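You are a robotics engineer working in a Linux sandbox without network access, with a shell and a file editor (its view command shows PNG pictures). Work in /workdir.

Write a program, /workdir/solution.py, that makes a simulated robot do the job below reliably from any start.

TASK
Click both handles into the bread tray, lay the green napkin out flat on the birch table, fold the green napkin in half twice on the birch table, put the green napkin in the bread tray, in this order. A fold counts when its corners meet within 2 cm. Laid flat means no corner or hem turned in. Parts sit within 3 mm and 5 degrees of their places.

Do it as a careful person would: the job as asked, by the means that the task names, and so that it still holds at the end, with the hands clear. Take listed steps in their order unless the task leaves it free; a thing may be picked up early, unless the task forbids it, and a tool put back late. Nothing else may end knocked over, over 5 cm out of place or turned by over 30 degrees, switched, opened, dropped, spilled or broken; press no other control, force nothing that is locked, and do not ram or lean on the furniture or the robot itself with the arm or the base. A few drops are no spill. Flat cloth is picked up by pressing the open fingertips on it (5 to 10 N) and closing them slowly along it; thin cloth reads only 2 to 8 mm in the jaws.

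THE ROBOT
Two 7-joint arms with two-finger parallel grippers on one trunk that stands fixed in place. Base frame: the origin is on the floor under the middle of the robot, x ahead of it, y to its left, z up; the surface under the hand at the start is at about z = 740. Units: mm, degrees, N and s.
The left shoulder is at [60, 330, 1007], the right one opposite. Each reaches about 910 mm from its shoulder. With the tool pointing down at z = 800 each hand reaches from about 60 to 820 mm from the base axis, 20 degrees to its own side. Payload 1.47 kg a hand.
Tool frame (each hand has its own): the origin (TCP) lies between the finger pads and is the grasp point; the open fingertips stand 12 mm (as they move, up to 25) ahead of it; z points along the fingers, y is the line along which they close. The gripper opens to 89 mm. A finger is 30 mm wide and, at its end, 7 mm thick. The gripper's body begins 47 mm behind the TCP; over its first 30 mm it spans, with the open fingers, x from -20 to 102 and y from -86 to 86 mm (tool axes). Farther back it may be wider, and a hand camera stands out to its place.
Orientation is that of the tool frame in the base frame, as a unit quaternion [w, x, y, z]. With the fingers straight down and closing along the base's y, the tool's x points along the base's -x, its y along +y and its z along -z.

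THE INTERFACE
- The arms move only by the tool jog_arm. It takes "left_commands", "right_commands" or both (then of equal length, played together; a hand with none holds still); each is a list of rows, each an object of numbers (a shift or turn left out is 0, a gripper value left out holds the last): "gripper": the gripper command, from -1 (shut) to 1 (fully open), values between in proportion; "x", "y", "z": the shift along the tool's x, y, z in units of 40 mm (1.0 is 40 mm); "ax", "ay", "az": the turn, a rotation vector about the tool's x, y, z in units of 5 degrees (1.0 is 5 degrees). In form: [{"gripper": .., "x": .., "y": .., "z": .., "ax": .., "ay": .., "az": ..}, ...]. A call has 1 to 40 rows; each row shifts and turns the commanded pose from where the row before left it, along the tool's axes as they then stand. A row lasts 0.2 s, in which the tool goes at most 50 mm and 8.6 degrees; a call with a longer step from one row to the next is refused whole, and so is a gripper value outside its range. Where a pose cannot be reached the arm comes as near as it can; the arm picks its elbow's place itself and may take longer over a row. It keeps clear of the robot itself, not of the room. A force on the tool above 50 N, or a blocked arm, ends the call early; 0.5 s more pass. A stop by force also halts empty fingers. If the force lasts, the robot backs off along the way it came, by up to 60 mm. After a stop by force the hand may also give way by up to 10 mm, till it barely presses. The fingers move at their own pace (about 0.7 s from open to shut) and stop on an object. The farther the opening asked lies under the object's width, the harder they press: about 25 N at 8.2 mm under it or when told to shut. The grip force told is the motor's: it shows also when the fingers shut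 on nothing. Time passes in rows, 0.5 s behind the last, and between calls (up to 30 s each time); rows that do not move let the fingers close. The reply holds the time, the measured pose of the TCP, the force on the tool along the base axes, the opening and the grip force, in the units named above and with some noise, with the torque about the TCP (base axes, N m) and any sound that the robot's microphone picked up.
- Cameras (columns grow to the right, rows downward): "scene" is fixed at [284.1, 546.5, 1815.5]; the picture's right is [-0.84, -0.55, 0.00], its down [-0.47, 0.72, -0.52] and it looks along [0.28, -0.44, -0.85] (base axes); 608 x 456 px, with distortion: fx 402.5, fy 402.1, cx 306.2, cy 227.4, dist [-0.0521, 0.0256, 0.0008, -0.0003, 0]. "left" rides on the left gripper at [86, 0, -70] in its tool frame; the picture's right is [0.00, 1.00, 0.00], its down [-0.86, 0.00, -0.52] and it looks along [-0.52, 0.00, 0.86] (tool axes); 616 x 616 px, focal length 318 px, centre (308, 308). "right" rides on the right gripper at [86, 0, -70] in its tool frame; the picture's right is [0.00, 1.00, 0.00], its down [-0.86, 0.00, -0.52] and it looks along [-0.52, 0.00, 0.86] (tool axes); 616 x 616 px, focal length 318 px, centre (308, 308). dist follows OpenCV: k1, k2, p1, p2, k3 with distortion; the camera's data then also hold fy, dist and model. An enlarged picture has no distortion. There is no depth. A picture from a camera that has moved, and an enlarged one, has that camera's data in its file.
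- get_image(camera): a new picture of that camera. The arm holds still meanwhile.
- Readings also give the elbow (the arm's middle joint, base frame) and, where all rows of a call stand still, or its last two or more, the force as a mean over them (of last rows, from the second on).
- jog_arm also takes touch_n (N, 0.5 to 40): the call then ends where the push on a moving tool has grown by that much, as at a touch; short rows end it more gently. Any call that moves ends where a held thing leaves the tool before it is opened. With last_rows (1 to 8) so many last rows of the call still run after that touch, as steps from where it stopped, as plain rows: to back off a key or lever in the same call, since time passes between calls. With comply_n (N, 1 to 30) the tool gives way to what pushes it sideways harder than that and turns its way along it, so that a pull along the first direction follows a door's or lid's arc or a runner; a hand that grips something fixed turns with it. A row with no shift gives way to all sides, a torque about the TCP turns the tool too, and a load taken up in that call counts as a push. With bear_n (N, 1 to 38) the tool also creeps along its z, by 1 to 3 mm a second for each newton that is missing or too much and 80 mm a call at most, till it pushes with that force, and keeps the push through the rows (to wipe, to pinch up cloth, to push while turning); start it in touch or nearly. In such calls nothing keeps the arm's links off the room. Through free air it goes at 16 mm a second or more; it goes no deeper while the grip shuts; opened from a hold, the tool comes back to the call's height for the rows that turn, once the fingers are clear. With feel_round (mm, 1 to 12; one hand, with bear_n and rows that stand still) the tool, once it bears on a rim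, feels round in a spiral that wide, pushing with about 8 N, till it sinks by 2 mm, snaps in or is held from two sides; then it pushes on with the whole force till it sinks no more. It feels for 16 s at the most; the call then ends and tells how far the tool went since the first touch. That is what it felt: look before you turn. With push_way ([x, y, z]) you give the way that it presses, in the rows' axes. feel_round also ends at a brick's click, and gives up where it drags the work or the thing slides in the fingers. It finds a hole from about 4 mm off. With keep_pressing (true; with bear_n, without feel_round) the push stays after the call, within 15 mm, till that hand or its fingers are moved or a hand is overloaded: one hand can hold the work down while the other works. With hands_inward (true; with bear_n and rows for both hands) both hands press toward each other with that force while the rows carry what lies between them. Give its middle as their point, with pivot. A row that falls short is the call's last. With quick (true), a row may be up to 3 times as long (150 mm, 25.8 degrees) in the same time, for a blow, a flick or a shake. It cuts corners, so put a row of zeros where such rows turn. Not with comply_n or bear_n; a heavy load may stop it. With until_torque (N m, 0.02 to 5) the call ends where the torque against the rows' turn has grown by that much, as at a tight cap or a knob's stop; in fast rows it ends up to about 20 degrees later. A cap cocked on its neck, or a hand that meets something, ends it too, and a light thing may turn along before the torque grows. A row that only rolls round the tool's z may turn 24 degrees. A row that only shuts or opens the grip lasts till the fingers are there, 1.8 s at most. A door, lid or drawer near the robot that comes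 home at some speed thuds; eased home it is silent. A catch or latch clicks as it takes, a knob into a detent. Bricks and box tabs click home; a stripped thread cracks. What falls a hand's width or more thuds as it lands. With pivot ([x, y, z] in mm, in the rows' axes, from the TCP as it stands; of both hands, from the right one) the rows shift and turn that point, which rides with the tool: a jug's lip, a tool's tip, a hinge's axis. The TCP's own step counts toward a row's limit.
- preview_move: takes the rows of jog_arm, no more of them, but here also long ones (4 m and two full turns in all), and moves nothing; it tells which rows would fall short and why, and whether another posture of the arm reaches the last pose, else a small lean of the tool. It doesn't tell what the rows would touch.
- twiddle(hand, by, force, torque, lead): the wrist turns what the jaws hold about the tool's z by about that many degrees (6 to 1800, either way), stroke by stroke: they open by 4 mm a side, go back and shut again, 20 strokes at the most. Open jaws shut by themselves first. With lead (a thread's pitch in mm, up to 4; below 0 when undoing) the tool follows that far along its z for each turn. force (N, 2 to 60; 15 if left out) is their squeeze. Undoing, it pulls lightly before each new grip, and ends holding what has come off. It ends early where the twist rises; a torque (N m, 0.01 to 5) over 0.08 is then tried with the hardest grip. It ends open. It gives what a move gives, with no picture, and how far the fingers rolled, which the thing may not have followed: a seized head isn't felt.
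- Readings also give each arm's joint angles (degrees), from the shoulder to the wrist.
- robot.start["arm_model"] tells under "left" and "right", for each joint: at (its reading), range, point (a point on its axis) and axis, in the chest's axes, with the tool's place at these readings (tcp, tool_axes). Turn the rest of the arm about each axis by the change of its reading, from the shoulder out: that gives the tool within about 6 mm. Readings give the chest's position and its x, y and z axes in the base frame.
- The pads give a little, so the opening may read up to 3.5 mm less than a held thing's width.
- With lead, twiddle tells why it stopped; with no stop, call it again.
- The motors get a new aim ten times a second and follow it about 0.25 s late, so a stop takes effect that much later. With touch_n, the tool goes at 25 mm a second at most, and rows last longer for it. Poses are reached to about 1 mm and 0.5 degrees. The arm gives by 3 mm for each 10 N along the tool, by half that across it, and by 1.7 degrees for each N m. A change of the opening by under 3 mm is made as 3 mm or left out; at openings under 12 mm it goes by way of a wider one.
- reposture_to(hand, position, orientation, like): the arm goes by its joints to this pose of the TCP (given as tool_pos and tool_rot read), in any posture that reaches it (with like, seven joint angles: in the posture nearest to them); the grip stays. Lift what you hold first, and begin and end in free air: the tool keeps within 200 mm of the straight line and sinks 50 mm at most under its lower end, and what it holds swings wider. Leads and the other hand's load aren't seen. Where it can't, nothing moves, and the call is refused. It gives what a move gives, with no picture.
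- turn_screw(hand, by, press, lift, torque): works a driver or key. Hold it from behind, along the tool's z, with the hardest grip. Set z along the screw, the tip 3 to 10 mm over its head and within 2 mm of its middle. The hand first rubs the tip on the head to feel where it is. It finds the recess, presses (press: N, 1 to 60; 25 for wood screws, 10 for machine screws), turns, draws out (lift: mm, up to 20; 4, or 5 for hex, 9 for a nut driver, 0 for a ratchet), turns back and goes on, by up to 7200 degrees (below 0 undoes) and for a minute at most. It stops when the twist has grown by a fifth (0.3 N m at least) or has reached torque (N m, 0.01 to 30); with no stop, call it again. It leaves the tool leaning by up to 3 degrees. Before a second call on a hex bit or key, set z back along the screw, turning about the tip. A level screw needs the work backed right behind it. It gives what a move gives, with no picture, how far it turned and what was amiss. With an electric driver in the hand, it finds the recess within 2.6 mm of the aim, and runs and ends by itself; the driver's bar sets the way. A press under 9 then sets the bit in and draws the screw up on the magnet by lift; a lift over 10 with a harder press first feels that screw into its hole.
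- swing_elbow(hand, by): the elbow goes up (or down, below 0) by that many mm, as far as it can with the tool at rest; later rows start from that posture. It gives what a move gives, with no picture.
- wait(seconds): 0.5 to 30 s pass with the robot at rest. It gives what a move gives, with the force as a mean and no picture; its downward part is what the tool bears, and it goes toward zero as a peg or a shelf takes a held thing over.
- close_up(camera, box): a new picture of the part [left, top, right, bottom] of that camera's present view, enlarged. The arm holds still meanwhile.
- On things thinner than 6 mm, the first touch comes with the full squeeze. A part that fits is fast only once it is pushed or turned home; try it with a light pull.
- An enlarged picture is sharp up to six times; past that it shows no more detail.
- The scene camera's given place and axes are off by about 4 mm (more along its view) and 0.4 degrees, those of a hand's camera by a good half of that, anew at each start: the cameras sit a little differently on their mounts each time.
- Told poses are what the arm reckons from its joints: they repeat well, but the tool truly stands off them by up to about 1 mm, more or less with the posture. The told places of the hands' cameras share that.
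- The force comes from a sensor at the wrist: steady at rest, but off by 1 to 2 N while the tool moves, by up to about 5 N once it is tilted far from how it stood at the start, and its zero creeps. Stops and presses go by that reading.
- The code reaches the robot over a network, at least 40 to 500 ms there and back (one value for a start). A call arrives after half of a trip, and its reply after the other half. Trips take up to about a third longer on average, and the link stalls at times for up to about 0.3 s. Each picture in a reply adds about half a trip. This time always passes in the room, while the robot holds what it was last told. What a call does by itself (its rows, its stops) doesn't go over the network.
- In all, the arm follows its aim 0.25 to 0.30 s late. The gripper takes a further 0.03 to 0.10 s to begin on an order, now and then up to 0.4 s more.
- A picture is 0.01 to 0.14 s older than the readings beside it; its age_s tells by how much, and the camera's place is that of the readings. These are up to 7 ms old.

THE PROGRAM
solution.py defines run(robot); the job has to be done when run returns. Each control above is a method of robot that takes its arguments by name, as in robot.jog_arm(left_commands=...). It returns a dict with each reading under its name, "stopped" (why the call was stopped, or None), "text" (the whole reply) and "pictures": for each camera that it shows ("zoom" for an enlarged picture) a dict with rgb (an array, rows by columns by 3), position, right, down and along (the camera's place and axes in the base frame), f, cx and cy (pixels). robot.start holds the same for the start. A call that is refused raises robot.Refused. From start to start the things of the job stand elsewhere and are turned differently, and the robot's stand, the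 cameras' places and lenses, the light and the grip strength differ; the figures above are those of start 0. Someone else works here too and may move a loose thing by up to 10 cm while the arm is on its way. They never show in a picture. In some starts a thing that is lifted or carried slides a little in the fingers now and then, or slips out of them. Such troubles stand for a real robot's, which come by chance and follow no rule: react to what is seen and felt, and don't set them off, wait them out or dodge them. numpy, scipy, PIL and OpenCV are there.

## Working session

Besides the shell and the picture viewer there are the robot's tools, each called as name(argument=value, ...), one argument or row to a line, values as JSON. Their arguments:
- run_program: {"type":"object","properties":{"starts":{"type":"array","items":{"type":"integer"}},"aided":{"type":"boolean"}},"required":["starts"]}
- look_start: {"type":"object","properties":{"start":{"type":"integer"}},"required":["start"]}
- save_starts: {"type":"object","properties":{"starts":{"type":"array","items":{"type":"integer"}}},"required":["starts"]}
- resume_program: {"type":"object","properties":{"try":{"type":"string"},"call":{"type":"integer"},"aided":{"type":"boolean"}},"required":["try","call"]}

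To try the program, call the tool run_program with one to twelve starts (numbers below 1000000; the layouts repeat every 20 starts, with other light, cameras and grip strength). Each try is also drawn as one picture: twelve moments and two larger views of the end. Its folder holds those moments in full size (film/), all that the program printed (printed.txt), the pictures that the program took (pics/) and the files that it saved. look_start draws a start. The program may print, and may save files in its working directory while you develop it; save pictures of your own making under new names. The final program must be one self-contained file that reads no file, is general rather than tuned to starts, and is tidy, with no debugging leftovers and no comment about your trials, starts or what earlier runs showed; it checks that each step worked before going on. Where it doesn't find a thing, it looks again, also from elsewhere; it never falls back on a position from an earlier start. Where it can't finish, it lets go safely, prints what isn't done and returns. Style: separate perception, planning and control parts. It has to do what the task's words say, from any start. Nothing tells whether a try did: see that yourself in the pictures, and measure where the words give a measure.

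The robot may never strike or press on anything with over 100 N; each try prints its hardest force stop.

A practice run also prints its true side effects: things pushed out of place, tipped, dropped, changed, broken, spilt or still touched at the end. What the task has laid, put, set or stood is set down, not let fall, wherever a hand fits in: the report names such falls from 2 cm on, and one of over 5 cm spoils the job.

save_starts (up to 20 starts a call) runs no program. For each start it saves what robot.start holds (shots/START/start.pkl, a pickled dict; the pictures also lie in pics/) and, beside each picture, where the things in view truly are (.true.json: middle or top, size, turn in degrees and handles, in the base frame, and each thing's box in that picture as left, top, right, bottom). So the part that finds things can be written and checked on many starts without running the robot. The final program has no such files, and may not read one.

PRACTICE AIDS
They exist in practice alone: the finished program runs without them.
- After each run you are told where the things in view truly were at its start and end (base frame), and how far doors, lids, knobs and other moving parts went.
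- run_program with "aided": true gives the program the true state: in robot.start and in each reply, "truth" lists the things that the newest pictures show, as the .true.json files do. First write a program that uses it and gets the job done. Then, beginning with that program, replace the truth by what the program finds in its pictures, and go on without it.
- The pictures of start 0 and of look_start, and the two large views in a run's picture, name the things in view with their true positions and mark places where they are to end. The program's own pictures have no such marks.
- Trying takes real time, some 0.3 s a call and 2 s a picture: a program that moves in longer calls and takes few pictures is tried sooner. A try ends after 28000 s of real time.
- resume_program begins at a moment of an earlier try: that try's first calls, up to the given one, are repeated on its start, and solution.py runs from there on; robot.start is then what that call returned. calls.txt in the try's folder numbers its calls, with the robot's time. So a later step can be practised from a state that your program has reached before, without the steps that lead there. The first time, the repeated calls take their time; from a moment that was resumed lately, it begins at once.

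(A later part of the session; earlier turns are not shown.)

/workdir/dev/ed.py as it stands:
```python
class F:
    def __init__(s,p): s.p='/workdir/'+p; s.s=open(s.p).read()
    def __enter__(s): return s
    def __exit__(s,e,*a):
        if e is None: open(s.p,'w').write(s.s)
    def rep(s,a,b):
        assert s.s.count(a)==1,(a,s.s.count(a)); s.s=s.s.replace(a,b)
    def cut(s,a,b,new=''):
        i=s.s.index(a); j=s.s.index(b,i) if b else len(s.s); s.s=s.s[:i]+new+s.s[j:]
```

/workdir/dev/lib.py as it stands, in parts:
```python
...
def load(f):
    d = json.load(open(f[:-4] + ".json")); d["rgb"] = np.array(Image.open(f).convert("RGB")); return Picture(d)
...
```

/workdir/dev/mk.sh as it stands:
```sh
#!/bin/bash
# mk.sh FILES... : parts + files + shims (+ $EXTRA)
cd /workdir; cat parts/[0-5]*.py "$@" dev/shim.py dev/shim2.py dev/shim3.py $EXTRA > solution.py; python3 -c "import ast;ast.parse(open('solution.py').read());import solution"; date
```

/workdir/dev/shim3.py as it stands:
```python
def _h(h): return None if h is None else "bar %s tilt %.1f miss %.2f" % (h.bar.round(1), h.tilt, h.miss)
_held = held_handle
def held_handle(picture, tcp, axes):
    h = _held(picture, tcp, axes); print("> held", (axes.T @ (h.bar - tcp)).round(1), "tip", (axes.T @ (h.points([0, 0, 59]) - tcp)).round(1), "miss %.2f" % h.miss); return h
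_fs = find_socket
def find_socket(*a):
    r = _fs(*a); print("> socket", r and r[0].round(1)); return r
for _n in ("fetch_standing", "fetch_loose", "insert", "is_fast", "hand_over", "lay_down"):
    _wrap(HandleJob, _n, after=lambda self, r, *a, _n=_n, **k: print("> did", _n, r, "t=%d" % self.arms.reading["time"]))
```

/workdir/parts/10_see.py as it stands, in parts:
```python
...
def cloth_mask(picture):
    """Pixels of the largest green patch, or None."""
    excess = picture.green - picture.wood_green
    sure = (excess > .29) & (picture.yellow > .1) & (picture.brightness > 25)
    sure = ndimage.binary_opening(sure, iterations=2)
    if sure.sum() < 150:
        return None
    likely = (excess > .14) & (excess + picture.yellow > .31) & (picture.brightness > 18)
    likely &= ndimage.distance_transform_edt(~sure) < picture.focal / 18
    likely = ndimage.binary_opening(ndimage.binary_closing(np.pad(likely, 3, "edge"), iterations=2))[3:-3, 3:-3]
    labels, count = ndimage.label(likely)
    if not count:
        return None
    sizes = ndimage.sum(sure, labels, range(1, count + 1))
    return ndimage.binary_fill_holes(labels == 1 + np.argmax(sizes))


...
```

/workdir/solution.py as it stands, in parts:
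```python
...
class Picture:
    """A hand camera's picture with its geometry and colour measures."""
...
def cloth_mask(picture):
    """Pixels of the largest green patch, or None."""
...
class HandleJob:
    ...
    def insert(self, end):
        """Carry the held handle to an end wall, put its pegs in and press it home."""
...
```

```bash
cd /workdir && bash dev/mk.sh && cat > tmp/w.py <<'EOF'
import sys,glob,pickle; sys.path.insert(0,'.')
from solution import *
for f in sorted(glob.glob('runs/0[456]0_start*/c*.pkl')+glob.glob('runs/06[26]_start*/c*.pkl')):
    d,t,l=pickle.load(open(f,'rb'))
    if l<745 and not f.endswith('c01.pkl'): continue
    P=Picture(d); m=cloth_mask(P)
    ring=ndimage.binary_dilation(m,iterations=14)&~ndimage.binary_dilation(m,iterations=5)
    print(f[5:-4].replace('_start',':'), 'T' if l>745 else '-', '%.2f %.2f %.2f/%.2f'%(P.wood_green,np.median(P.green[m]),np.median(P.green[ring]),np.percentile(P.green[ring],95)), end=' | ')
EOF
python3 tmp/w.py
```

```text
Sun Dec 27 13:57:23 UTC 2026
040:0/c01 - -0.18 0.18 -0.18/-0.15 | 040:0/c13 T -0.29 0.21 -0.26/-0.18 | 040:1/c01 - -0.13 0.23 -0.13/-0.11 | 040:1/c16 T -0.30 0.21 -0.24/-0.16 | 040:10/c01 - -0.15 0.18 -0.17/-0.15 | 040:10/c15 T -0.32 0.18 -0.27/-0.20 | 040:13/c01 - -0.13 0.26 -0.13/-0.10 | 040:15/c01 - -0.24 0.12 -0.24/-0.20 | 040:15/c20 T -0.29 0.22 -0.25/-0.20 | 040:16/c01 - -0.21 0.15 -0.21/-0.18 | 040:17/c01 - -0.21 0.18 -0.20/-0.18 | 040:17/c14 T -0.29 0.21 -0.27/-0.20 | 040:18/c01 - -0.14 0.21 -0.13/-0.11 | 040:18/c25 T -0.29 0.21 -0.25/-0.19 | 040:19/c01 - -0.20 0.18 -0.20/-0.18 | 040:19/c09 T -0.29 0.21 -0.27/-0.18 | 040:3/c01 - -0.18 0.20 -0.17/-0.14 | 040:5/c01 - -0.18 0.21 -0.17/-0.15 | 040:6/c01 - -0.18 0.20 -0.17/-0.15 | 040:6/c12 T -0.35 0.09 -0.36/-0.30 | 050:1/c01 -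 -0.13 0.23 -0.13/-0.11 | 050:1/c18 T -0.29 0.22 -0.26/-0.19 | 050:11/c01 - -0.17 0.19 -0.17/-0.15 | 050:12/c01 - -0.17 0.21 -0.16/-0.14 | 050:14/c01 - -0.22 0.14 -0.22/-0.19 | 050:19/c01 - -0.20 0.18 -0.20/-0.18 | 050:2/c01 - -0.16 0.19 -0.15/-0.14 | 050:2/c08 T -0.29 0.21 -0.26/-0.18 | 050:3/c01 - -0.18 0.20 -0.17/-0.14 | 050:3/c10 T -0.26 0.19 -0.27/-0.22 | 050:4/c01 - -0.20 0.20 -0.19/-0.17 | 050:4/c09 T -0.23 0.21 -0.27/-0.20 | 050:5/c01 - -0.17 0.22 -0.16/-0.14 | 050:5/c11 T -0.31 0.18 -0.30/-0.24 | 050:7/c01 - -0.20 0.17 -0.19/-0.18 | 050:8/c01 - -0.19 0.19 -0.19/-0.17 | 050:9/c01 - -0.21 0.16 -0.21/-0.18 | 050:9/c09 T -0.28 0.22 -0.25/-0.19 | 060:2/c01 - -0.17 0.23 -0.16/-0.14 | 060:2/c02 T -0.28 0.21 -0.24/-0.17 | 062:2/c01 - -0.17 0.23 -0.16/-0.14 | 062:2/c02 T -0.30 0.22 -0.22/-0.15 | 066:2/c01 - -0.17 0.23 -0.16/-0.14 | 066:2/c02 T -0.35 0.22 -0.26/-0.18 | 
```

```bash
cd /workdir && python3 - <<'EOF'
import sys; sys.path.insert(0,'dev')
from ed import F
with F('parts/10_see.py') as f:
    f.rep('''        return None
    likely = (excess''','''        return None
    excess -= max(np.median(excess[sure]) - .42, 0.)        # on a ground that is redder than the table
    likely = (excess''')
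EOF
cat dev/x1.py; cat dev/mock2.py | head -80
```

```text
ATTEMPTS = 1
def _limit(job, *a, **k):
    if job.arms.reading["time"] > 480: raise Trouble("dev time limit")
_wrap(NapkinJob, "relay", before=_limit); _wrap(NapkinJob, "shake_out", before=_limit)
import sys; sys.path.insert(0,'/workdir/dev'); from mock import *
import inspect
tri=[[290,-150],[540,80],[290,300]]; sq=[[285,-65],[637,-65],[637,287],[285,287]]; h1=[[285,-65],[637,-65],[637,112],[285,112]]; h2=[[460,-65],[637,-65],[637,112],[460,112]]
intray=[[290,-570],[467,-570],[467,-393],[290,-393]]
state=dict(shape=heap)
class M(Mock):
    def get_image(s,camera):
        st=[f.function for f in inspect.stack()]
        sh=wedge if 'take_tip' in st else tri if 'take_neighbour' in st else state['shape']
        s.shapes=[sh]; return Mock.get_image(s,camera)
def after(cls,name,*shapes):
    f=getattr(cls,name); it=iter(shapes)
    def g(*a,**k):
        r=f(*a,**k); state['shape']=next(it); return r
    setattr(cls,name,g)
N=S.NapkinJob
after(N,'shake_out',flat,flat,flat); after(N,'relay',sq,sq); after(N,'carry_edge',h1,h2,h1,h2); after(N,'carry',intray,intray)
S.finger_offset=lambda *a: 0.
S.cloth_left=lambda *a: False
verdicts=iter([False,True]); f=S.lies_in_tray; S.lies_in_tray=lambda *a: (print('in tray',f(*a)),next(verdicts))[1]
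S.find_tray=lambda *a: S.Tray(np.array([379.,-484]),np.array([0,1.]))
def hrun(self): self.overview([450,-410])
S.HandleJob.run=hrun
os.makedirs('/workdir/tmp/mock',exist_ok=True); os.chdir('/workdir/tmp/mock'); S.run(M([heap],1))
```

```bash
cd /workdir && sed -i "s/after(N,'carry',intray,intray)/after(N,'lift',intray,intray)/" dev/mock2.py && bash dev/mk.sh && timeout 500 python3 dev/mock2.py 2>&1 | grep -v "^    #\|^> corner\|^c[0-9]\|^q " | cut -c1-150 | tail -32; EXTRA=dev/x1.py bash dev/mk.sh
```

```text
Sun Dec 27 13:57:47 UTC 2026
real 4 s; ! flat t=124 ! fold1 True t=159  ! fold2 True t=193  ! put False t=239  ! flat t=302 ! fold1 True t=338  ! fold2 True t=372  ! put True t=41
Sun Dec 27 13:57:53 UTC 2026
```

run_program(
  starts=[0,6,7,8,10,11,12,13,14,15,16,17],
  aided=true,
)

```text
start 0: the program ran to its end; ended at 488 s after 226 calls; force stops 0; side effects: none; picture: runs/067_start0/film.png
truly, at the start (base frame, mm): bread tray middle [411.0, -391.0, 756.0], turned -92.0 degrees; brass handle middle [626.0, -457.0, 779.0], turned 175.0 degrees; brass handle middle [636.0, -337.0, 779.0], turned 175.0 degrees; green napkin middle [487.0, 274.0, 763.0], its own corners [[402.0, 223.0, 741.0], [449.0, 339.0, 741.0], [429.0, 309.0, 795.0], [592.0, 179.0, 741.0]], 22% lying open; bread tray top [411.0, -391.0, 748.0], turned -92.0 degrees; handle block middle [631.0, -397.0, 753.0], turned -95.0 degrees
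truly, at the end (base frame, mm): bread tray middle [411.0, -392.0, 756.0], turned -92.0 degrees; brass handle middle [407.0, -520.0, 785.0], turned -92.0 degrees; brass handle middle [416.0, -263.0, 785.0], turned -92.0 degrees; green napkin middle [471.0, 144.0, 742.0], its own corners [[297.0, 248.0, 745.0], [596.0, 274.0, 768.0], [643.0, -29.0, 742.0], [291.0, -21.0, 742.0]], 85% lying open; birch table top [646.0, -330.0, 740.0], turned -90.0 degrees; bread tray top [411.0, -392.0, 748.0], turned -92.0 degrees; handle block middle [630.0, -397.0, 753.0], turned -95.0 degrees
real 2338 s;

start 6: the program ran to its end; ended at 528 s after 209 calls; force stops 0; side effects: none; picture: runs/067_start6/film.png
truly, at the start (base frame, mm): bread tray middle [365.0, -438.0, 756.0], turned -87.0 degrees; brass handle middle [558.0, -503.0, 779.0], turned -179.0 degrees; brass handle middle [555.0, -383.0, 779.0], turned -179.0 degrees; green napkin middle [496.0, 260.0, 759.0], its own corners [[384.0, 226.0, 741.0], [466.0, 333.0, 742.0], [448.0, 347.0, 757.0], [534.0, 135.0, 741.0]], 22% lying open; birch table top [596.0, -380.0, 740.0], turned -90.0 degrees; bread tray top [365.0, -438.0, 748.0], turned -87.0 degrees; handle block middle [557.0, -443.0, 753.0], turned -89.0 degrees
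truly, at the end (base frame, mm): bread tray middle [366.0, -438.0, 756.0], turned -87.0 degrees; brass handle middle [373.0, -567.0, 785.0], turned -87.0 degrees; brass handle middle [359.0, -310.0, 785.0], turned -87.0 degrees; green napkin middle [460.0, 104.0, 742.0], its own corners [[640.0, -68.0, 751.0], [301.0, -71.0, 746.0], [287.0, 257.0, 756.0], [627.0, 286.0, 747.0]], 97% lying open; birch table top [596.0, -380.0, 740.0], turned -90.0 degrees; bread tray top [366.0, -438.0, 748.0], turned -87.0 degrees; handle block middle [557.0, -443.0, 753.0], turned -89.0 degrees
real 2516 s;

start 7: the program ran to its end; ended at 528 s after 230 calls; force stops 0; side effects: none; picture: runs/067_start7/film.png
truly, at the start (base frame, mm): bread tray middle [359.0, -350.0, 756.0], turned -84.0 degrees; brass handle middle [586.0, -410.0, 779.0], turned -167.0 degrees; brass handle middle [559.0, -293.0, 779.0], turned -167.0 degrees; green napkin middle [513.0, 373.0, 761.0], its own corners [[432.0, 320.0, 741.0], [472.0, 429.0, 742.0], [465.0, 409.0, 775.0], [659.0, 320.0, 744.0]], 22% lying open; birch table top [596.0, -280.0, 740.0], turned -90.0 degrees; bread tray top [359.0, -350.0, 748.0], turned -84.0 degrees; handle block middle [573.0, -351.0, 753.0], turned -77.0 degrees
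truly, at the end (base frame, mm): bread tray middle [358.0, -350.0, 756.0], turned -84.0 degrees; brass handle middle [345.0, -222.0, 785.0], turned -84.0 degrees; brass handle middle [372.0, -478.0, 785.0], turned -84.0 degrees; green napkin middle [461.0, 127.0, 741.0], its own corners [[627.0, -61.0, 748.0], [291.0, -21.0, 755.0], [293.0, 313.0, 741.0], [643.0, 290.0, 741.0]], 99% lying open; birch table top [596.0, -280.0, 740.0], turned -90.0 degrees; bread tray top [358.0, -350.0, 748.0], turned -84.0 degrees; handle block middle [572.0, -351.0, 753.0], turned -77.0 degrees
real 2383 s;

start 8: the program ran to its end; ended at 549 s after 230 calls; force stops 0; side effects: none; picture: runs/067_start8/film.png
truly, at the start (base frame, mm): bread tray middle [389.0, -426.0, 756.0], turned -91.0 degrees; brass handle middle [587.0, -496.0, 779.0], turned -176.0 degrees; brass handle middle [579.0, -376.0, 779.0], turned -176.0 degrees; green napkin middle [499.0, 232.0, 759.0], its own corners [[411.0, 167.0, 741.0], [447.0, 289.0, 741.0], [435.0, 319.0, 771.0], [658.0, 167.0, 741.0]], 30% lying open; birch table top [596.0, -380.0, 740.0], turned -90.0 degrees; bread tray top [389.0, -426.0, 748.0], turned -91.0 degrees; handle block middle [583.0, -436.0, 753.0], turned -86.0 degrees
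truly, at the end (base frame, mm): bread tray middle [389.0, -426.0, 756.0], turned -91.0 degrees; brass handle middle [387.0, -555.0, 785.0], turned -91.0 degrees; brass handle middle [392.0, -298.0, 785.0], turned -92.0 degrees; green napkin middle [401.0, -425.0, 751.0], its own corners [[300.0, -484.0, 754.0], [316.0, -503.0, 752.0], [300.0, -492.0, 753.0], [299.0, -487.0, 752.0]], 26% lying open; birch table top [596.0, -380.0, 740.0], turned -90.0 degrees; bread tray top [389.0, -426.0, 748.0], turned -91.0 degrees; handle block middle [583.0, -436.0, 753.0], turned -87.0 degrees
real 2666 s; ! flat t=366 ! fold1 True t=428 [[4,-2,1]] [[1,15,18]] ! fold2 True t=478 16 [[8,-2,3],[16,-2,0],[5,-1,1]] ! put True t=545 25 [[16,-19,-2],[0,-8,-1],[-1,-3,-2]]

start 10: the program ran to its end; ended at 408 s after 197 calls; force stops 0; side effects: none; picture: runs/067_start10/film.png
truly, at the start (base frame, mm): bread tray middle [424.0, -365.0, 756.0], turned -86.0 degrees; brass handle middle [641.0, -438.0, 779.0], turned -174.0 degrees; brass handle middle [629.0, -319.0, 779.0], turned -174.0 degrees; green napkin middle [582.0, 310.0, 760.0], its own corners [[475.0, 271.0, 741.0], [555.0, 379.0, 743.0], [578.0, 362.0, 757.0], [695.0, 193.0, 741.0]], 27% lying open; birch table top [646.0, -330.0, 740.0], turned -90.0 degrees; bread tray top [424.0, -365.0, 748.0], turned -86.0 degrees; handle block middle [635.0, -379.0, 753.0], turned -84.0 degrees
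truly, at the end (base frame, mm): bread tray middle [425.0, -366.0, 756.0], turned -86.0 degrees; brass handle middle [435.0, -494.0, 785.0], turned -85.0 degrees; brass handle middle [416.0, -237.0, 785.0], turned -86.0 degrees; green napkin middle [431.0, -375.0, 753.0], its own corners [[344.0, -424.0, 750.0], [339.0, -437.0, 749.0], [357.0, -465.0, 754.0], [342.0, -448.0, 749.0]], 25% lying open; birch table top [646.0, -330.0, 740.0], turned -90.0 degrees; bread tray top [425.0, -366.0, 748.0], turned -86.0 degrees; handle block middle [634.0, -379.0, 753.0], turned -84.0 degrees
real 2286 s; ! flat t=243 ! fold1 True t=298 [[-4,-13,-21]] [[4,-3,-14]] ! fold2 True t=344 17 [[15,7,0],[3,5,4],[2,6,0]] ! put True t=404 43 [[-5,-13,-1],[13,-41,4],[-2,-24,-1]]

start 11: the program ran to its end; ended at 322 s after 162 calls; force stops 1, the hardest at 50 N; side effects: none; picture: runs/067_start11/film.png
truly, at the start (base frame, mm): bread tray middle [415.0, -474.0, 756.0], turned -84.0 degrees; brass handle middle [611.0, -550.0, 779.0], turned -177.0 degrees; brass handle middle [606.0, -431.0, 779.0], turned -177.0 degrees; green napkin middle [498.0, 195.0, 760.0], its own corners [[391.0, 143.0, 741.0], [434.0, 225.0, 741.0], [470.0, 243.0, 762.0], [642.0, 115.0, 741.0]], 29% lying open; birch table top [646.0, -430.0, 740.0], turned -90.0 degrees; bread tray top [415.0, -474.0, 748.0], turned -84.0 degrees
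truly, at the end (base frame, mm): bread tray middle [415.0, -474.0, 756.0], turned -84.0 degrees; brass handle middle [430.0, -602.0, 785.0], turned -83.0 degrees; brass handle middle [401.0, -347.0, 785.0], turned -83.0 degrees; green napkin middle [579.0, -19.0, 744.0], its own corners [[668.0, -116.0, 742.0], [650.0, -99.0, 755.0], [658.0, -90.0, 741.0], [656.0, -109.0, 741.0]], 27% lying open; birch table top [646.0, -430.0, 740.0], turned -90.0 degrees; bread tray top [415.0, -474.0, 748.0], turned -84.0 degrees; handle block middle [608.0, -490.0, 753.0], turned -87.0 degrees
real 1786 s; ! flat t=227 ! fold1 True t=277 [[-2,-16,0]] [[1,12,-8]] ! fold2 False t=318 28 [[-18,17,13],[-10,26,-1],[-12,7,-1]]

start 12: the program ran to its end; ended at 445 s after 231 calls; force stops 0; side effects: none; picture: runs/067_start12/film.png
truly, at the start (base frame, mm): bread tray middle [379.0, -484.0, 756.0], turned -84.0 degrees; brass handle middle [583.0, -563.0, 779.0], turned -179.0 degrees; brass handle middle [581.0, -443.0, 779.0], turned -179.0 degrees; green napkin middle [462.0, 168.0, 761.0], its own corners [[370.0, 119.0, 741.0], [414.0, 233.0, 741.0], [447.0, 192.0, 771.0], [514.0, 76.0, 741.0]], 21% lying open; birch table top [596.0, -430.0, 740.0], turned -90.0 degrees; bread tray top [379.0, -484.0, 748.0], turned -84.0 degrees; handle block middle [582.0, -503.0, 753.0], turned -89.0 degrees
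truly, at the end (base frame, mm): bread tray middle [377.0, -484.0, 756.0], turned -85.0 degrees; brass handle middle [389.0, -612.0, 785.0], turned -85.0 degrees; brass handle middle [365.0, -356.0, 785.0], turned -85.0 degrees; green napkin middle [399.0, 41.0, 743.0], its own corners [[217.0, -22.0, 746.0], [225.0, -17.0, 741.0], [575.0, -48.0, 743.0], [565.0, -53.0, 752.0]], 49% lying open; birch table top [596.0, -430.0, 740.0], turned -90.0 degrees; bread tray top [377.0, -484.0, 748.0], turned -85.0 degrees; handle block middle [582.0, -503.0, 753.0], turned -89.0 degrees
real 2158 s; ! flat t=346 ! fold1 True t=397 [[-5,-3,10]] [[3,6,-6]] ! fold2 False t=441 [[-10,-5,9]] [[8,5,-5]]

start 13: the program ran to its end; ended at 428 s after 194 calls; force stops 0; side effects: none; picture: runs/067_start13/film.png
truly, at the start (base frame, mm): bread tray middle [417.0, -434.0, 756.0], turned -87.0 degrees; brass handle middle [632.0, -511.0, 779.0], turned 174.0 degrees; brass handle middle [644.0, -391.0, 779.0], turned 174.0 degrees; green napkin middle [544.0, 309.0, 759.0], its own corners [[456.0, 253.0, 741.0], [494.0, 356.0, 741.0], [505.0, 339.0, 771.0], [714.0, 282.0, 741.0]], 27% lying open; bread tray top [417.0, -434.0, 748.0], turned -87.0 degrees
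truly, at the end (base frame, mm): bread tray middle [418.0, -434.0, 756.0], turned -87.0 degrees; brass handle middle [424.0, -562.0, 785.0], turned -87.0 degrees; brass handle middle [411.0, -305.0, 785.0], turned -87.0 degrees; green napkin middle [433.0, -435.0, 752.0], its own corners [[357.0, -513.0, 749.0], [343.0, -511.0, 766.0], [340.0, -515.0, 749.0], [339.0, -511.0, 749.0]], 25% lying open; bread tray top [418.0, -434.0, 748.0], turned -87.0 degrees
real 2092 s; ! flat t=273 ! fold1 True t=323 [[-3,-1,12]] [[-5,-1,1]] ! fold2 True t=368 21 [[-8,-2,-2],[-11,-5,-2],[8,-1,5]] ! put True t=425 22 [[-14,2,17],[-17,-2,0],[-18,2,0]]

start 14: the program ran to its end; ended at 510 s after 215 calls; force stops 0; side effects: none; picture: runs/067_start14/film.png
truly, at the start (base frame, mm): bread tray middle [388.0, -451.0, 756.0], turned -92.0 degrees; brass handle middle [576.0, -509.0, 779.0], turned 172.0 degrees; brass handle middle [592.0, -390.0, 779.0], turned 172.0 degrees; green napkin middle [507.0, 203.0, 761.0], its own corners [[405.0, 138.0, 741.0], [476.0, 267.0, 742.0], [487.0, 270.0, 783.0], [585.0, 99.0, 741.0]], 27% lying open; birch table top [596.0, -380.0, 740.0], turned -90.0 degrees; bread tray top [388.0, -451.0, 748.0], turned -92.0 degrees; handle block middle [584.0, -450.0, 753.0], turned -98.0 degrees
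truly, at the end (base frame, mm): bread tray middle [389.0, -451.0, 756.0], turned -92.0 degrees; brass handle middle [384.0, -579.0, 785.0], turned -92.0 degrees; brass handle middle [394.0, -322.0, 785.0], turned 88.0 degrees; green napkin middle [560.0, 15.0, 743.0], its own corners [[634.0, -71.0, 741.0], [646.0, -66.0, 743.0], [661.0, -61.0, 741.0], [633.0, -74.0, 748.0]], 27% lying open; birch table top [596.0, -380.0, 740.0], turned -90.0 degrees; bread tray top [389.0, -451.0, 748.0], turned -92.0 degrees; handle block middle [584.0, -449.0, 753.0], turned -98.0 degrees
real 2015 s; ! flat t=397 ! fold1 True t=456 [[-2,2,1]] [[-1,0,11]] ! fold2 False t=506 32 [[12,5,2],[27,10,0],[-1,-3,7]]

start 15: the program ran to its end; ended at 518 s after 230 calls; force stops 1, the hardest at 50 N; side effects: none; picture: runs/067_start15/film.png
truly, at the start (base frame, mm): bread tray middle [423.0, -367.0, 756.0], turned -95.0 degrees; brass handle middle [616.0, -445.0, 779.0], turned -180.0 degrees; brass handle middle [616.0, -325.0, 779.0], turned -180.0 degrees; green napkin middle [587.0, 259.0, 761.0], its own corners [[494.0, 196.0, 745.0], [552.0, 322.0, 742.0], [536.0, 308.0, 752.0], [733.0, 166.0, 741.0]], 23% lying open; birch table top [646.0, -330.0, 740.0], turned -90.0 degrees; bread tray top [423.0, -367.0, 748.0], turned -95.0 degrees; handle block middle [616.0, -385.0, 753.0], turned -90.0 degrees
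truly, at the end (base frame, mm): bread tray middle [424.0, -367.0, 756.0], turned -95.0 degrees; brass handle middle [414.0, -495.0, 785.0], turned -94.0 degrees; brass handle middle [434.0, -239.0, 785.0], turned -95.0 degrees; green napkin middle [468.0, 100.0, 742.0], its own corners [[639.0, 283.0, 742.0], [639.0, -68.0, 752.0], [305.0, -82.0, 754.0], [305.0, 252.0, 742.0]], 96% lying open; birch table top [646.0, -330.0, 740.0], turned -90.0 degrees; bread tray top [424.0, -367.0, 748.0], turned -95.0 degrees; handle block middle [616.0, -385.0, 753.0], turned -90.0 degrees
real 2450 s;

start 16: the program ran to its end; ended at 522 s after 258 calls; force stops 0; side effects: none; picture: runs/067_start16/film.png
truly, at the start (base frame, mm): bread tray middle [377.0, -364.0, 756.0], turned -84.0 degrees; brass handle middle [576.0, -464.0, 779.0], turned 170.0 degrees; brass handle middle [597.0, -346.0, 779.0], turned 170.0 degrees; green napkin middle [498.0, 325.0, 761.0], its own corners [[417.0, 272.0, 741.0], [454.0, 394.0, 741.0], [461.0, 354.0, 778.0], [589.0, 234.0, 741.0]], 21% lying open; birch table top [596.0, -330.0, 740.0], turned -90.0 degrees; bread tray top [377.0, -364.0, 748.0], turned -84.0 degrees
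truly, at the end (base frame, mm): bread tray middle [377.0, -364.0, 756.0], turned -84.0 degrees; brass handle middle [390.0, -492.0, 785.0], turned -84.0 degrees; brass handle middle [364.0, -236.0, 785.0], turned -84.0 degrees; green napkin middle [562.0, 6.0, 742.0], its own corners [[632.0, -76.0, 741.0], [634.0, -77.0, 742.0], [653.0, -83.0, 748.0], [649.0, -79.0, 757.0]], 29% lying open; birch table top [596.0, -330.0, 740.0], turned -90.0 degrees; bread tray top [377.0, -364.0, 748.0], turned -84.0 degrees; handle block middle [586.0, -405.0, 753.0], turned -100.0 degrees
real 2447 s; ! flat t=427 ! fold1 True t=479 [[-1,4,-9]] [[-5,4,16]] ! fold2 False t=519 24 [[2,-1,1],[21,-7,7],[17,-3,16]]

start 17: the program ran to its end; ended at 456 s after 212 calls; force stops 0; side effects: none; picture: runs/067_start17/film.png
truly, at the start (base frame, mm): bread tray middle [361.0, -442.0, 756.0], turned -99.0 degrees; brass handle middle [556.0, -507.0, 779.0], turned 179.0 degrees; brass handle middle [558.0, -387.0, 779.0], turned 179.0 degrees; green napkin middle [505.0, 249.0, 759.0], its own corners [[420.0, 162.0, 741.0], [450.0, 301.0, 742.0], [489.0, 298.0, 769.0], [650.0, 170.0, 741.0]], 31% lying open; birch table top [596.0, -380.0, 740.0], turned -90.0 degrees; bread tray top [361.0, -442.0, 748.0], turned -99.0 degrees; handle block middle [557.0, -447.0, 753.0], turned -91.0 degrees
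truly, at the end (base frame, mm): bread tray middle [361.0, -442.0, 756.0], turned -99.0 degrees; brass handle middle [342.0, -569.0, 785.0], turned -99.0 degrees; brass handle middle [381.0, -315.0, 785.0], turned -99.0 degrees; green napkin middle [556.0, 17.0, 743.0], its own corners [[638.0, -76.0, 751.0], [643.0, -50.0, 756.0], [624.0, -80.0, 743.0], [626.0, -84.0, 744.0]], 26% lying open; birch table top [596.0, -380.0, 740.0], turned -90.0 degrees; bread tray top [361.0, -442.0, 748.0], turned -99.0 degrees; handle block middle [557.0, -446.0, 753.0], turned -91.0 degrees
real 2281 s; ! flat t=367 ! fold1 True t=410 [[2,-4,0]] [[-13,23,0]] ! fold2 False t=452 40 [[5,26,5],[-14,-4,-8],[-12,-8,-7]]
```

```bash
cd /workdir; for s in 8 10 11 12 13 14 16 17; do echo == $s; grep -v "^    #" runs/067_start$s/log.txt | sed -n '/^! flat/,$p' | grep -v "^c[0-9]\|^> put_away" | sed 's/, /,/g; s/waves.*//; s/^> corner\(.*\) true.*/ c\1/' | cut -c1-130 | awk '/^ c/{printf "%s",$0; next}{print}' | tr -s ' '; done
```

```text
== 8
! flat t=366
 c [632.3 280.6] -> [631.3 280.6] c [280.6 280.4] -> [279.1 281.4]> pinched True {'l': ([618.0,251.0],90,2.0),'r': ([292.0,251.0],90,2.0)} jam []
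 c [632.8 -70.5] -> [632.3 -67.5] c [280.3 -73.7] -> [286.3 -68.6]q t=428 [[284,-94],[641,-76],[633,100],[279,83]] sides [357. 176. 354. 177.] gaps [5. 5. 2. 0.] 
! fold1 True t=428 [[4,-2,1]] [[1,15,18]]
 c [279.3 83.3] -> [277.6 87.7] c [284.4 -93.9] -> [282.3 -91. ]> pinched True {'l': ([308.0,76.0],-178,8.5),'r': ([312.0,-77.0],-178,3.6)} jam ['left']
 c [633.1 99.8] -> [633. 102.3] c [640.9 -75.6] -> [638. -77.2]q t=478 [[474,-85],[657,-80],[652,99],[469,92]] sides [183. 179. 182. 177.] gaps [1. 3. 3. 1.] 
! fold2 True t=478 16 [[8,-2,3],[16,-2,0],[5,-1,1]]
> before 16 [[8,-2,3],[16,-2,0],[5,-1,1]] [639,-75,741] [88.4,88.8]
 c [469.4 92.1] -> [471.4 93.2]> pinched True {'l': ([496.0,68.0],137,3.2)} jam []
> end left 14 [[6,1,3],[14,1,0],[5,-1,2]] [635,-71,741] [3.2,88.8]
 c [474.5 -85.2] -> [477.2 -91.1]> pinched True {'r': ([499.0,-59.0],-133,4.0)} jam []
> end right 14 [[0,-2,3],[13,1,0],[3,-1,1]] [632,-69,741] [3.2,4.0]
> lifted 25 [[21,-10,9],[10,-1,-9],[13,6,-2]] [564,-66,839] [3.2,3.6]
> laid 23 [[16,-17,0],[-1,-7,-1],[-1,-2,-1]] [303,-486,753] [3.2,3.6]
q t=545 [[294,-500],[474,-522],[509,-359],[337,-313]] sides [182. 167. 178. 191.] gaps [10. 3. 6. 2.] 
! put True t=545 25 [[16,-19,-2],[0,-8,-1],[-1,-3,-2]]
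== 10
! flat t=243
 c [634.4 286.3] -> [634.9 285.8] c [287.1 279.9] -> [290.6 280.4]> pinched True {'l': ([622.0,256.0],91,1.9),'r': ([304.0,251.0],91,1.9)} jam []
 c [646.6 -60.6] -> [643.6 -61.7] c [298.4 -67.3] -> [297.9 -67.8]q t=298 [[297,-75],[652,-67],[641,107],[292,100]] sides [355. 175. 350. 175.] gaps [5. 5. 3. 2.] 
! fold1 True t=298 [[-4,-13,-21]] [[4,-3,-14]]
 c [291.6 99.7] -> [290.8 92.2] c [297. -74.8] -> [295.9 -71.8]> pinched True {'l': ([321.0,80.0],-178,4.3),'r': ([325.0,-58.0],-178,2.4)} jam []
 c [641.2 107.4] -> [642.6 101.4] c [651.5 -67.3] -> [648.1 -68. ]q t=344 [[483,-71],[664,-73],[661,108],[480,104]] sides [181. 180. 181. 175.] gaps [1. 8. 2. 0.] 
! fold2 True t=344 17 [[15,7,0],[3,5,4],[2,6,0]]
> before 17 [[15,7,0],[3,5,4],[2,6,0]] [648,-74,741] [88.3,88.8]
 c [480.4 104. ] -> [484. 103.5]> pinched True {'l': ([506.0,79.0],136,2.9)} jam []
> end left 17 [[15,8,0],[2,7,3],[3,6,0]] [649,-75,741] [2.9,88.8]
 c [482.6 -71.1] -> [486.8 -83.2]> pinched True {'r': ([508.0,-46.0],-135,3.1)} jam []
> end right 13 [[11,7,0],[3,5,1],[3,7,0]] [640,-76,741] [2.9,3.1]
> lifted 33 [[-2,-8,-2],[3,-31,11],[-14,-5,9]] [568,-48,832] [2.9,2.9]
> laid 44 [[-4,-14,-1],[14,-41,4],[-1,-25,-1]] [344,-424,750] [2.9,2.9]
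q t=404 [[329,-462],[516,-463],[525,-294],[350,-278]] sides [186. 170. 175. 185.] gaps [19. 4. 5. 1.] 
! put True t=404 43 [[-5,-13,-1],[13,-41,4],[-2,-24,-1]]
== 11
! flat t=227
 c [641.1 286.9] -> [636.6 284.4] c [288. 282.5] -> [291.5 283. ]> pinched True {'l': ([624.0,254.0],91,10.8),'r': ([305.0,253.0],91,2.2)} jam ['left']
 c [640.9 -67.9] -> [640.9 -67.4] c [290.1 -67.5] -> [293.6 -65.5]q t=277 [[288,-71],[642,-108],[659,71],[306,105]] sides [356. 180. 355. 177.] gaps [-0. 2. 1. 2.] 
! fold1 True t=277 [[-2,-16,0]] [[1,12,-8]]
 c [306.1 105.1] -> [303.8 97.3] c [288.4 -71.1] -> [289. -70.2]> pinched True {'l': ([332.0,81.0],174,8.6),'r': ([320.0,-60.0],174,2.9)} jam ['left']
 c [659.2 71.1] -> [655.1 64.4] c [ 642.3 -107.7] -> [ 637.8 -112.8]q t=318 [[484,-105],[670,-114],[676,77],[496,71]] sides [186. 191. 180. 177.] gaps [ 5. 3. 16. 2.] 
! fold2 False t=318 28 [[-18,17,13],[-10,26,-1],[-12,7,-1]]
Not done: fold the napkin in half twice,put the napkin in the tray (the napkin does not stay folded corner on corner).
== 12
! flat t=346
 c [619.3 283.7] -> [622.2 286.3] c [273.4 275.7] -> [273.5 274.7]> pinched True {'l': ([610.0,256.0],91,2.1),'r': ([287.0,245.0],91,2.1)} jam []
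 c [642.1 -64. ] -> [636.6 -63.6] c [295.4 -75. ] -> [292.8 -74.5]q t=397 [[289,-80],[645,-69],[635,109],[285,92]] sides [356. 178. 351. 171.] gaps [-2. 4. 2. 1.] 
! fold1 True t=397 [[-5,-3,10]] [[3,6,-6]]
 c [284.7 91.7] -> [287.5 82.3] c [289.2 -79.8] -> [290.2 -79.2]> pinched True {'l': ([318.0,70.0],-179,1.6),'r': ([320.0,-65.0],-179,2.1)} jam []
q t=440 [[215,-36],[576,-54],[574,122],[234,138]] sides [361. 176. 340. 175.] gaps [12. 8. -1. 1.] 
q t=441 [[215,-35],[577,-54],[574,122],[234,138]] sides [362. 176. 340. 174.] gaps [12. 9. -2. 2.] 
! fold2 False t=441 [[-10,-5,9]] [[8,5,-5]]
Not done: fold the napkin in half twice,put the napkin in the tray (the napkin does not stay folded corner on corner).
== 13
! flat t=273
 c [637. 293.5] -> [638.4 291.5] c [282.2 306.1] -> [280.2 306.6]> pinched True {'l': ([624.0,262.0],88,1.9),'r': ([292.0,276.0],88,1.9)} jam []
 c [627.9 -58.5] -> [629.4 -58.5] c [278.3 -45.7] -> [275. -40.1]q t=323 [[276,-59],[638,-66],[637,111],[283,121]] sides [362. 177. 354. 180.] gaps [5. 1. 0. 2.] 
! fold1 True t=323 [[-3,-1,12]] [[-5,-1,1]]
 c [282.8 120.6] -> [282.5 113.1] c [275.6 -59.4] -> [276.6 -58.4]> pinched True {'l': ([312.0,99.0],178,4.1),'r': ([307.0,-47.0],178,2.4)} jam []
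 c [636.9 110.9] -> [633.8 114.4] c [638. -65.7] -> [629.5 -63.2]q t=368 [[467,-63],[654,-68],[657,112],[471,117]] sides [186. 180. 186. 180.] gaps [3. 5. 1. 0.] 
! fold2 True t=368 21 [[-8,-2,-2],[-11,-5,-2],[8,-1,5]]
> before 21 [[-8,-2,-2],[-11,-5,-2],[8,-1,5]] [642,-60,743] [88.3,88.8]
 c [470.5 116.8] -> [469.5 116.8]> pinched True {'l': ([495.0,91.0],134,2.7)} jam []
> end left 18 [[-1,-9,-4],[-5,-11,-3],[8,-1,4]] [632,-53,745] [2.7,88.8]
 c [467.3 -63.4] -> [471.3 -63.5]> pinched True {'r': ([493.0,-38.0],-136,2.7)} jam []
> end right 19 [[-2,-8,-3],[-5,-11,-2],[9,0,4]] [629,-55,744] [2.7,2.7]
> lifted 26 [[-21,0,-2],[-5,0,-5],[5,0,-7]] [564,-53,842] [2.7,2.7]
> laid 21 [[-13,1,17],[-16,-3,1],[-18,1,0]] [358,-513,749] [2.7,2.7]
q t=425 [[338,-514],[516,-523],[529,-356],[352,-338]] sides [178. 168. 177. 177.] gaps [5. 3. 7. 4.] 
! put True t=425 22 [[-14,2,17],[-17,-2,0],[-18,2,0]]
== 14
! flat t=397
 c [635.5 283.8] -> [638.5 281.8] c [287.7 277.1] -> [291.2 276.2]> pinched True {'l': ([626.0,252.0],91,2.0),'r': ([305.0,246.0],91,2.0)} jam []
 c [637.3 -67.6] -> [635.2 -62.6] c [288.4 -72.6] -> [285.3 -68.1]q t=456 [[282,-74],[639,-69],[635,109],[284,98]] sides [357. 178. 351. 172.] gaps [0. 3. 5. 0.] 
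! fold1 True t=456 [[-2,2,1]] [[-1,0,11]]
 c [284.1 98.3] -> [284.6 98.3] c [281.5 -73.7] -> [280.5 -78.3]> pinched True {'l': ([314.0,85.0],179,9.9),'r': ([311.0,-66.0],179,2.9)} jam ['left','right']
 c [634.7 108.9] -> [635.9 101.9] c [639. -68.6] -> [636.4 -66.7]q t=506 [[471,-68],[661,-76],[651,108],[471,107]] sides [190. 184. 181. 176.] gaps [-0. 17. 4. 1.] 
! fold2 False t=506 32 [[12,5,2],[27,10,0],[-1,-3,7]]
Not done: fold the napkin in half twice,put the napkin in the tray (the napkin does not stay folded corner on corner).
== 16
! flat t=427
 c [636.4 281.4] -> [634.9 282.4] c [285. 285.7] -> [279. 283.8]> pinched True {'l': ([622.0,253.0],89,2.1),'r': ([292.0,254.0],89,2.1)} jam []
 c [633.1 -73.4] -> [632.7 -69.4] c [282.3 -66.2] -> [281.3 -65.7]q t=479 [[284,-80],[640,-76],[637,103],[283,98]] sides [357. 179. 354. 178.] gaps [3. 4. 2. 0.] 
! fold1 True t=479 [[-1,4,-9]] [[-5,4,16]]
 c [283.3 98.1] -> [282.8 91.6] c [283.6 -80.4] -> [282. -71.4]> pinched True {'l': ([313.0,79.0],-180,8.3),'r': ([312.0,-58.0],-180,4.4)} jam ['left']
 c [637.5 102.6] -> [636. 99.] c [640.1 -76.2] -> [634.5 -75.8]q t=519 [[472,-81],[659,-87],[667,100],[474,99]] sides [187. 187. 192. 180.] gaps [ 3. 3. 10. 2.] 
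! fold2 False t=519 24 [[2,-1,1],[21,-7,7],[17,-3,16]]
Not done: fold the napkin in half twice,put the napkin in the tray (the napkin does not stay folded corner on corner).
== 17
! flat t=367
 c [634.3 280. ] -> [625.8 281.1] c [279.3 285.6] -> [279.8 286.1]> pinched True {'l': ([612.0,251.0],89,2.0),'r': ([292.0,256.0],89,6.8)} jam ['right']
 c [628.1 -70. ] -> [626.6 -69.5] c [276.4 -69.7] -> [276.4 -64.2]q t=410 [[274,-89],[637,-78],[631,100],[279,89]] sides [363. 178. 352. 177.] gaps [12. 2. 2. -2.] 
! fold1 True t=410 [[2,-4,0]] [[-13,23,0]]
 c [279.3 88.6] -> [276.9 89. ] c [273.8 -88.6] -> [273.2 -90.6]> pinched True {'l': ([306.0,75.0],178,2.3),'r': ([304.0,-79.0],178,2.0)} jam []
 c [631.4 99.8] -> [629.6 93.8] c [636.6 -78.5] -> [628. -74.2]q t=452 [[465,-67],[647,-89],[652,113],[469,106]] sides [184. 202. 183. 173.] gaps [ 3. 11. 7. 3.] 
! fold2 False t=452 40 [[5,26,5],[-14,-4,-8],[-12,-8,-7]]
Not done: fold the napkin in half twice,put the napkin in the tray (the napkin does not stay folded corner on corner).
```

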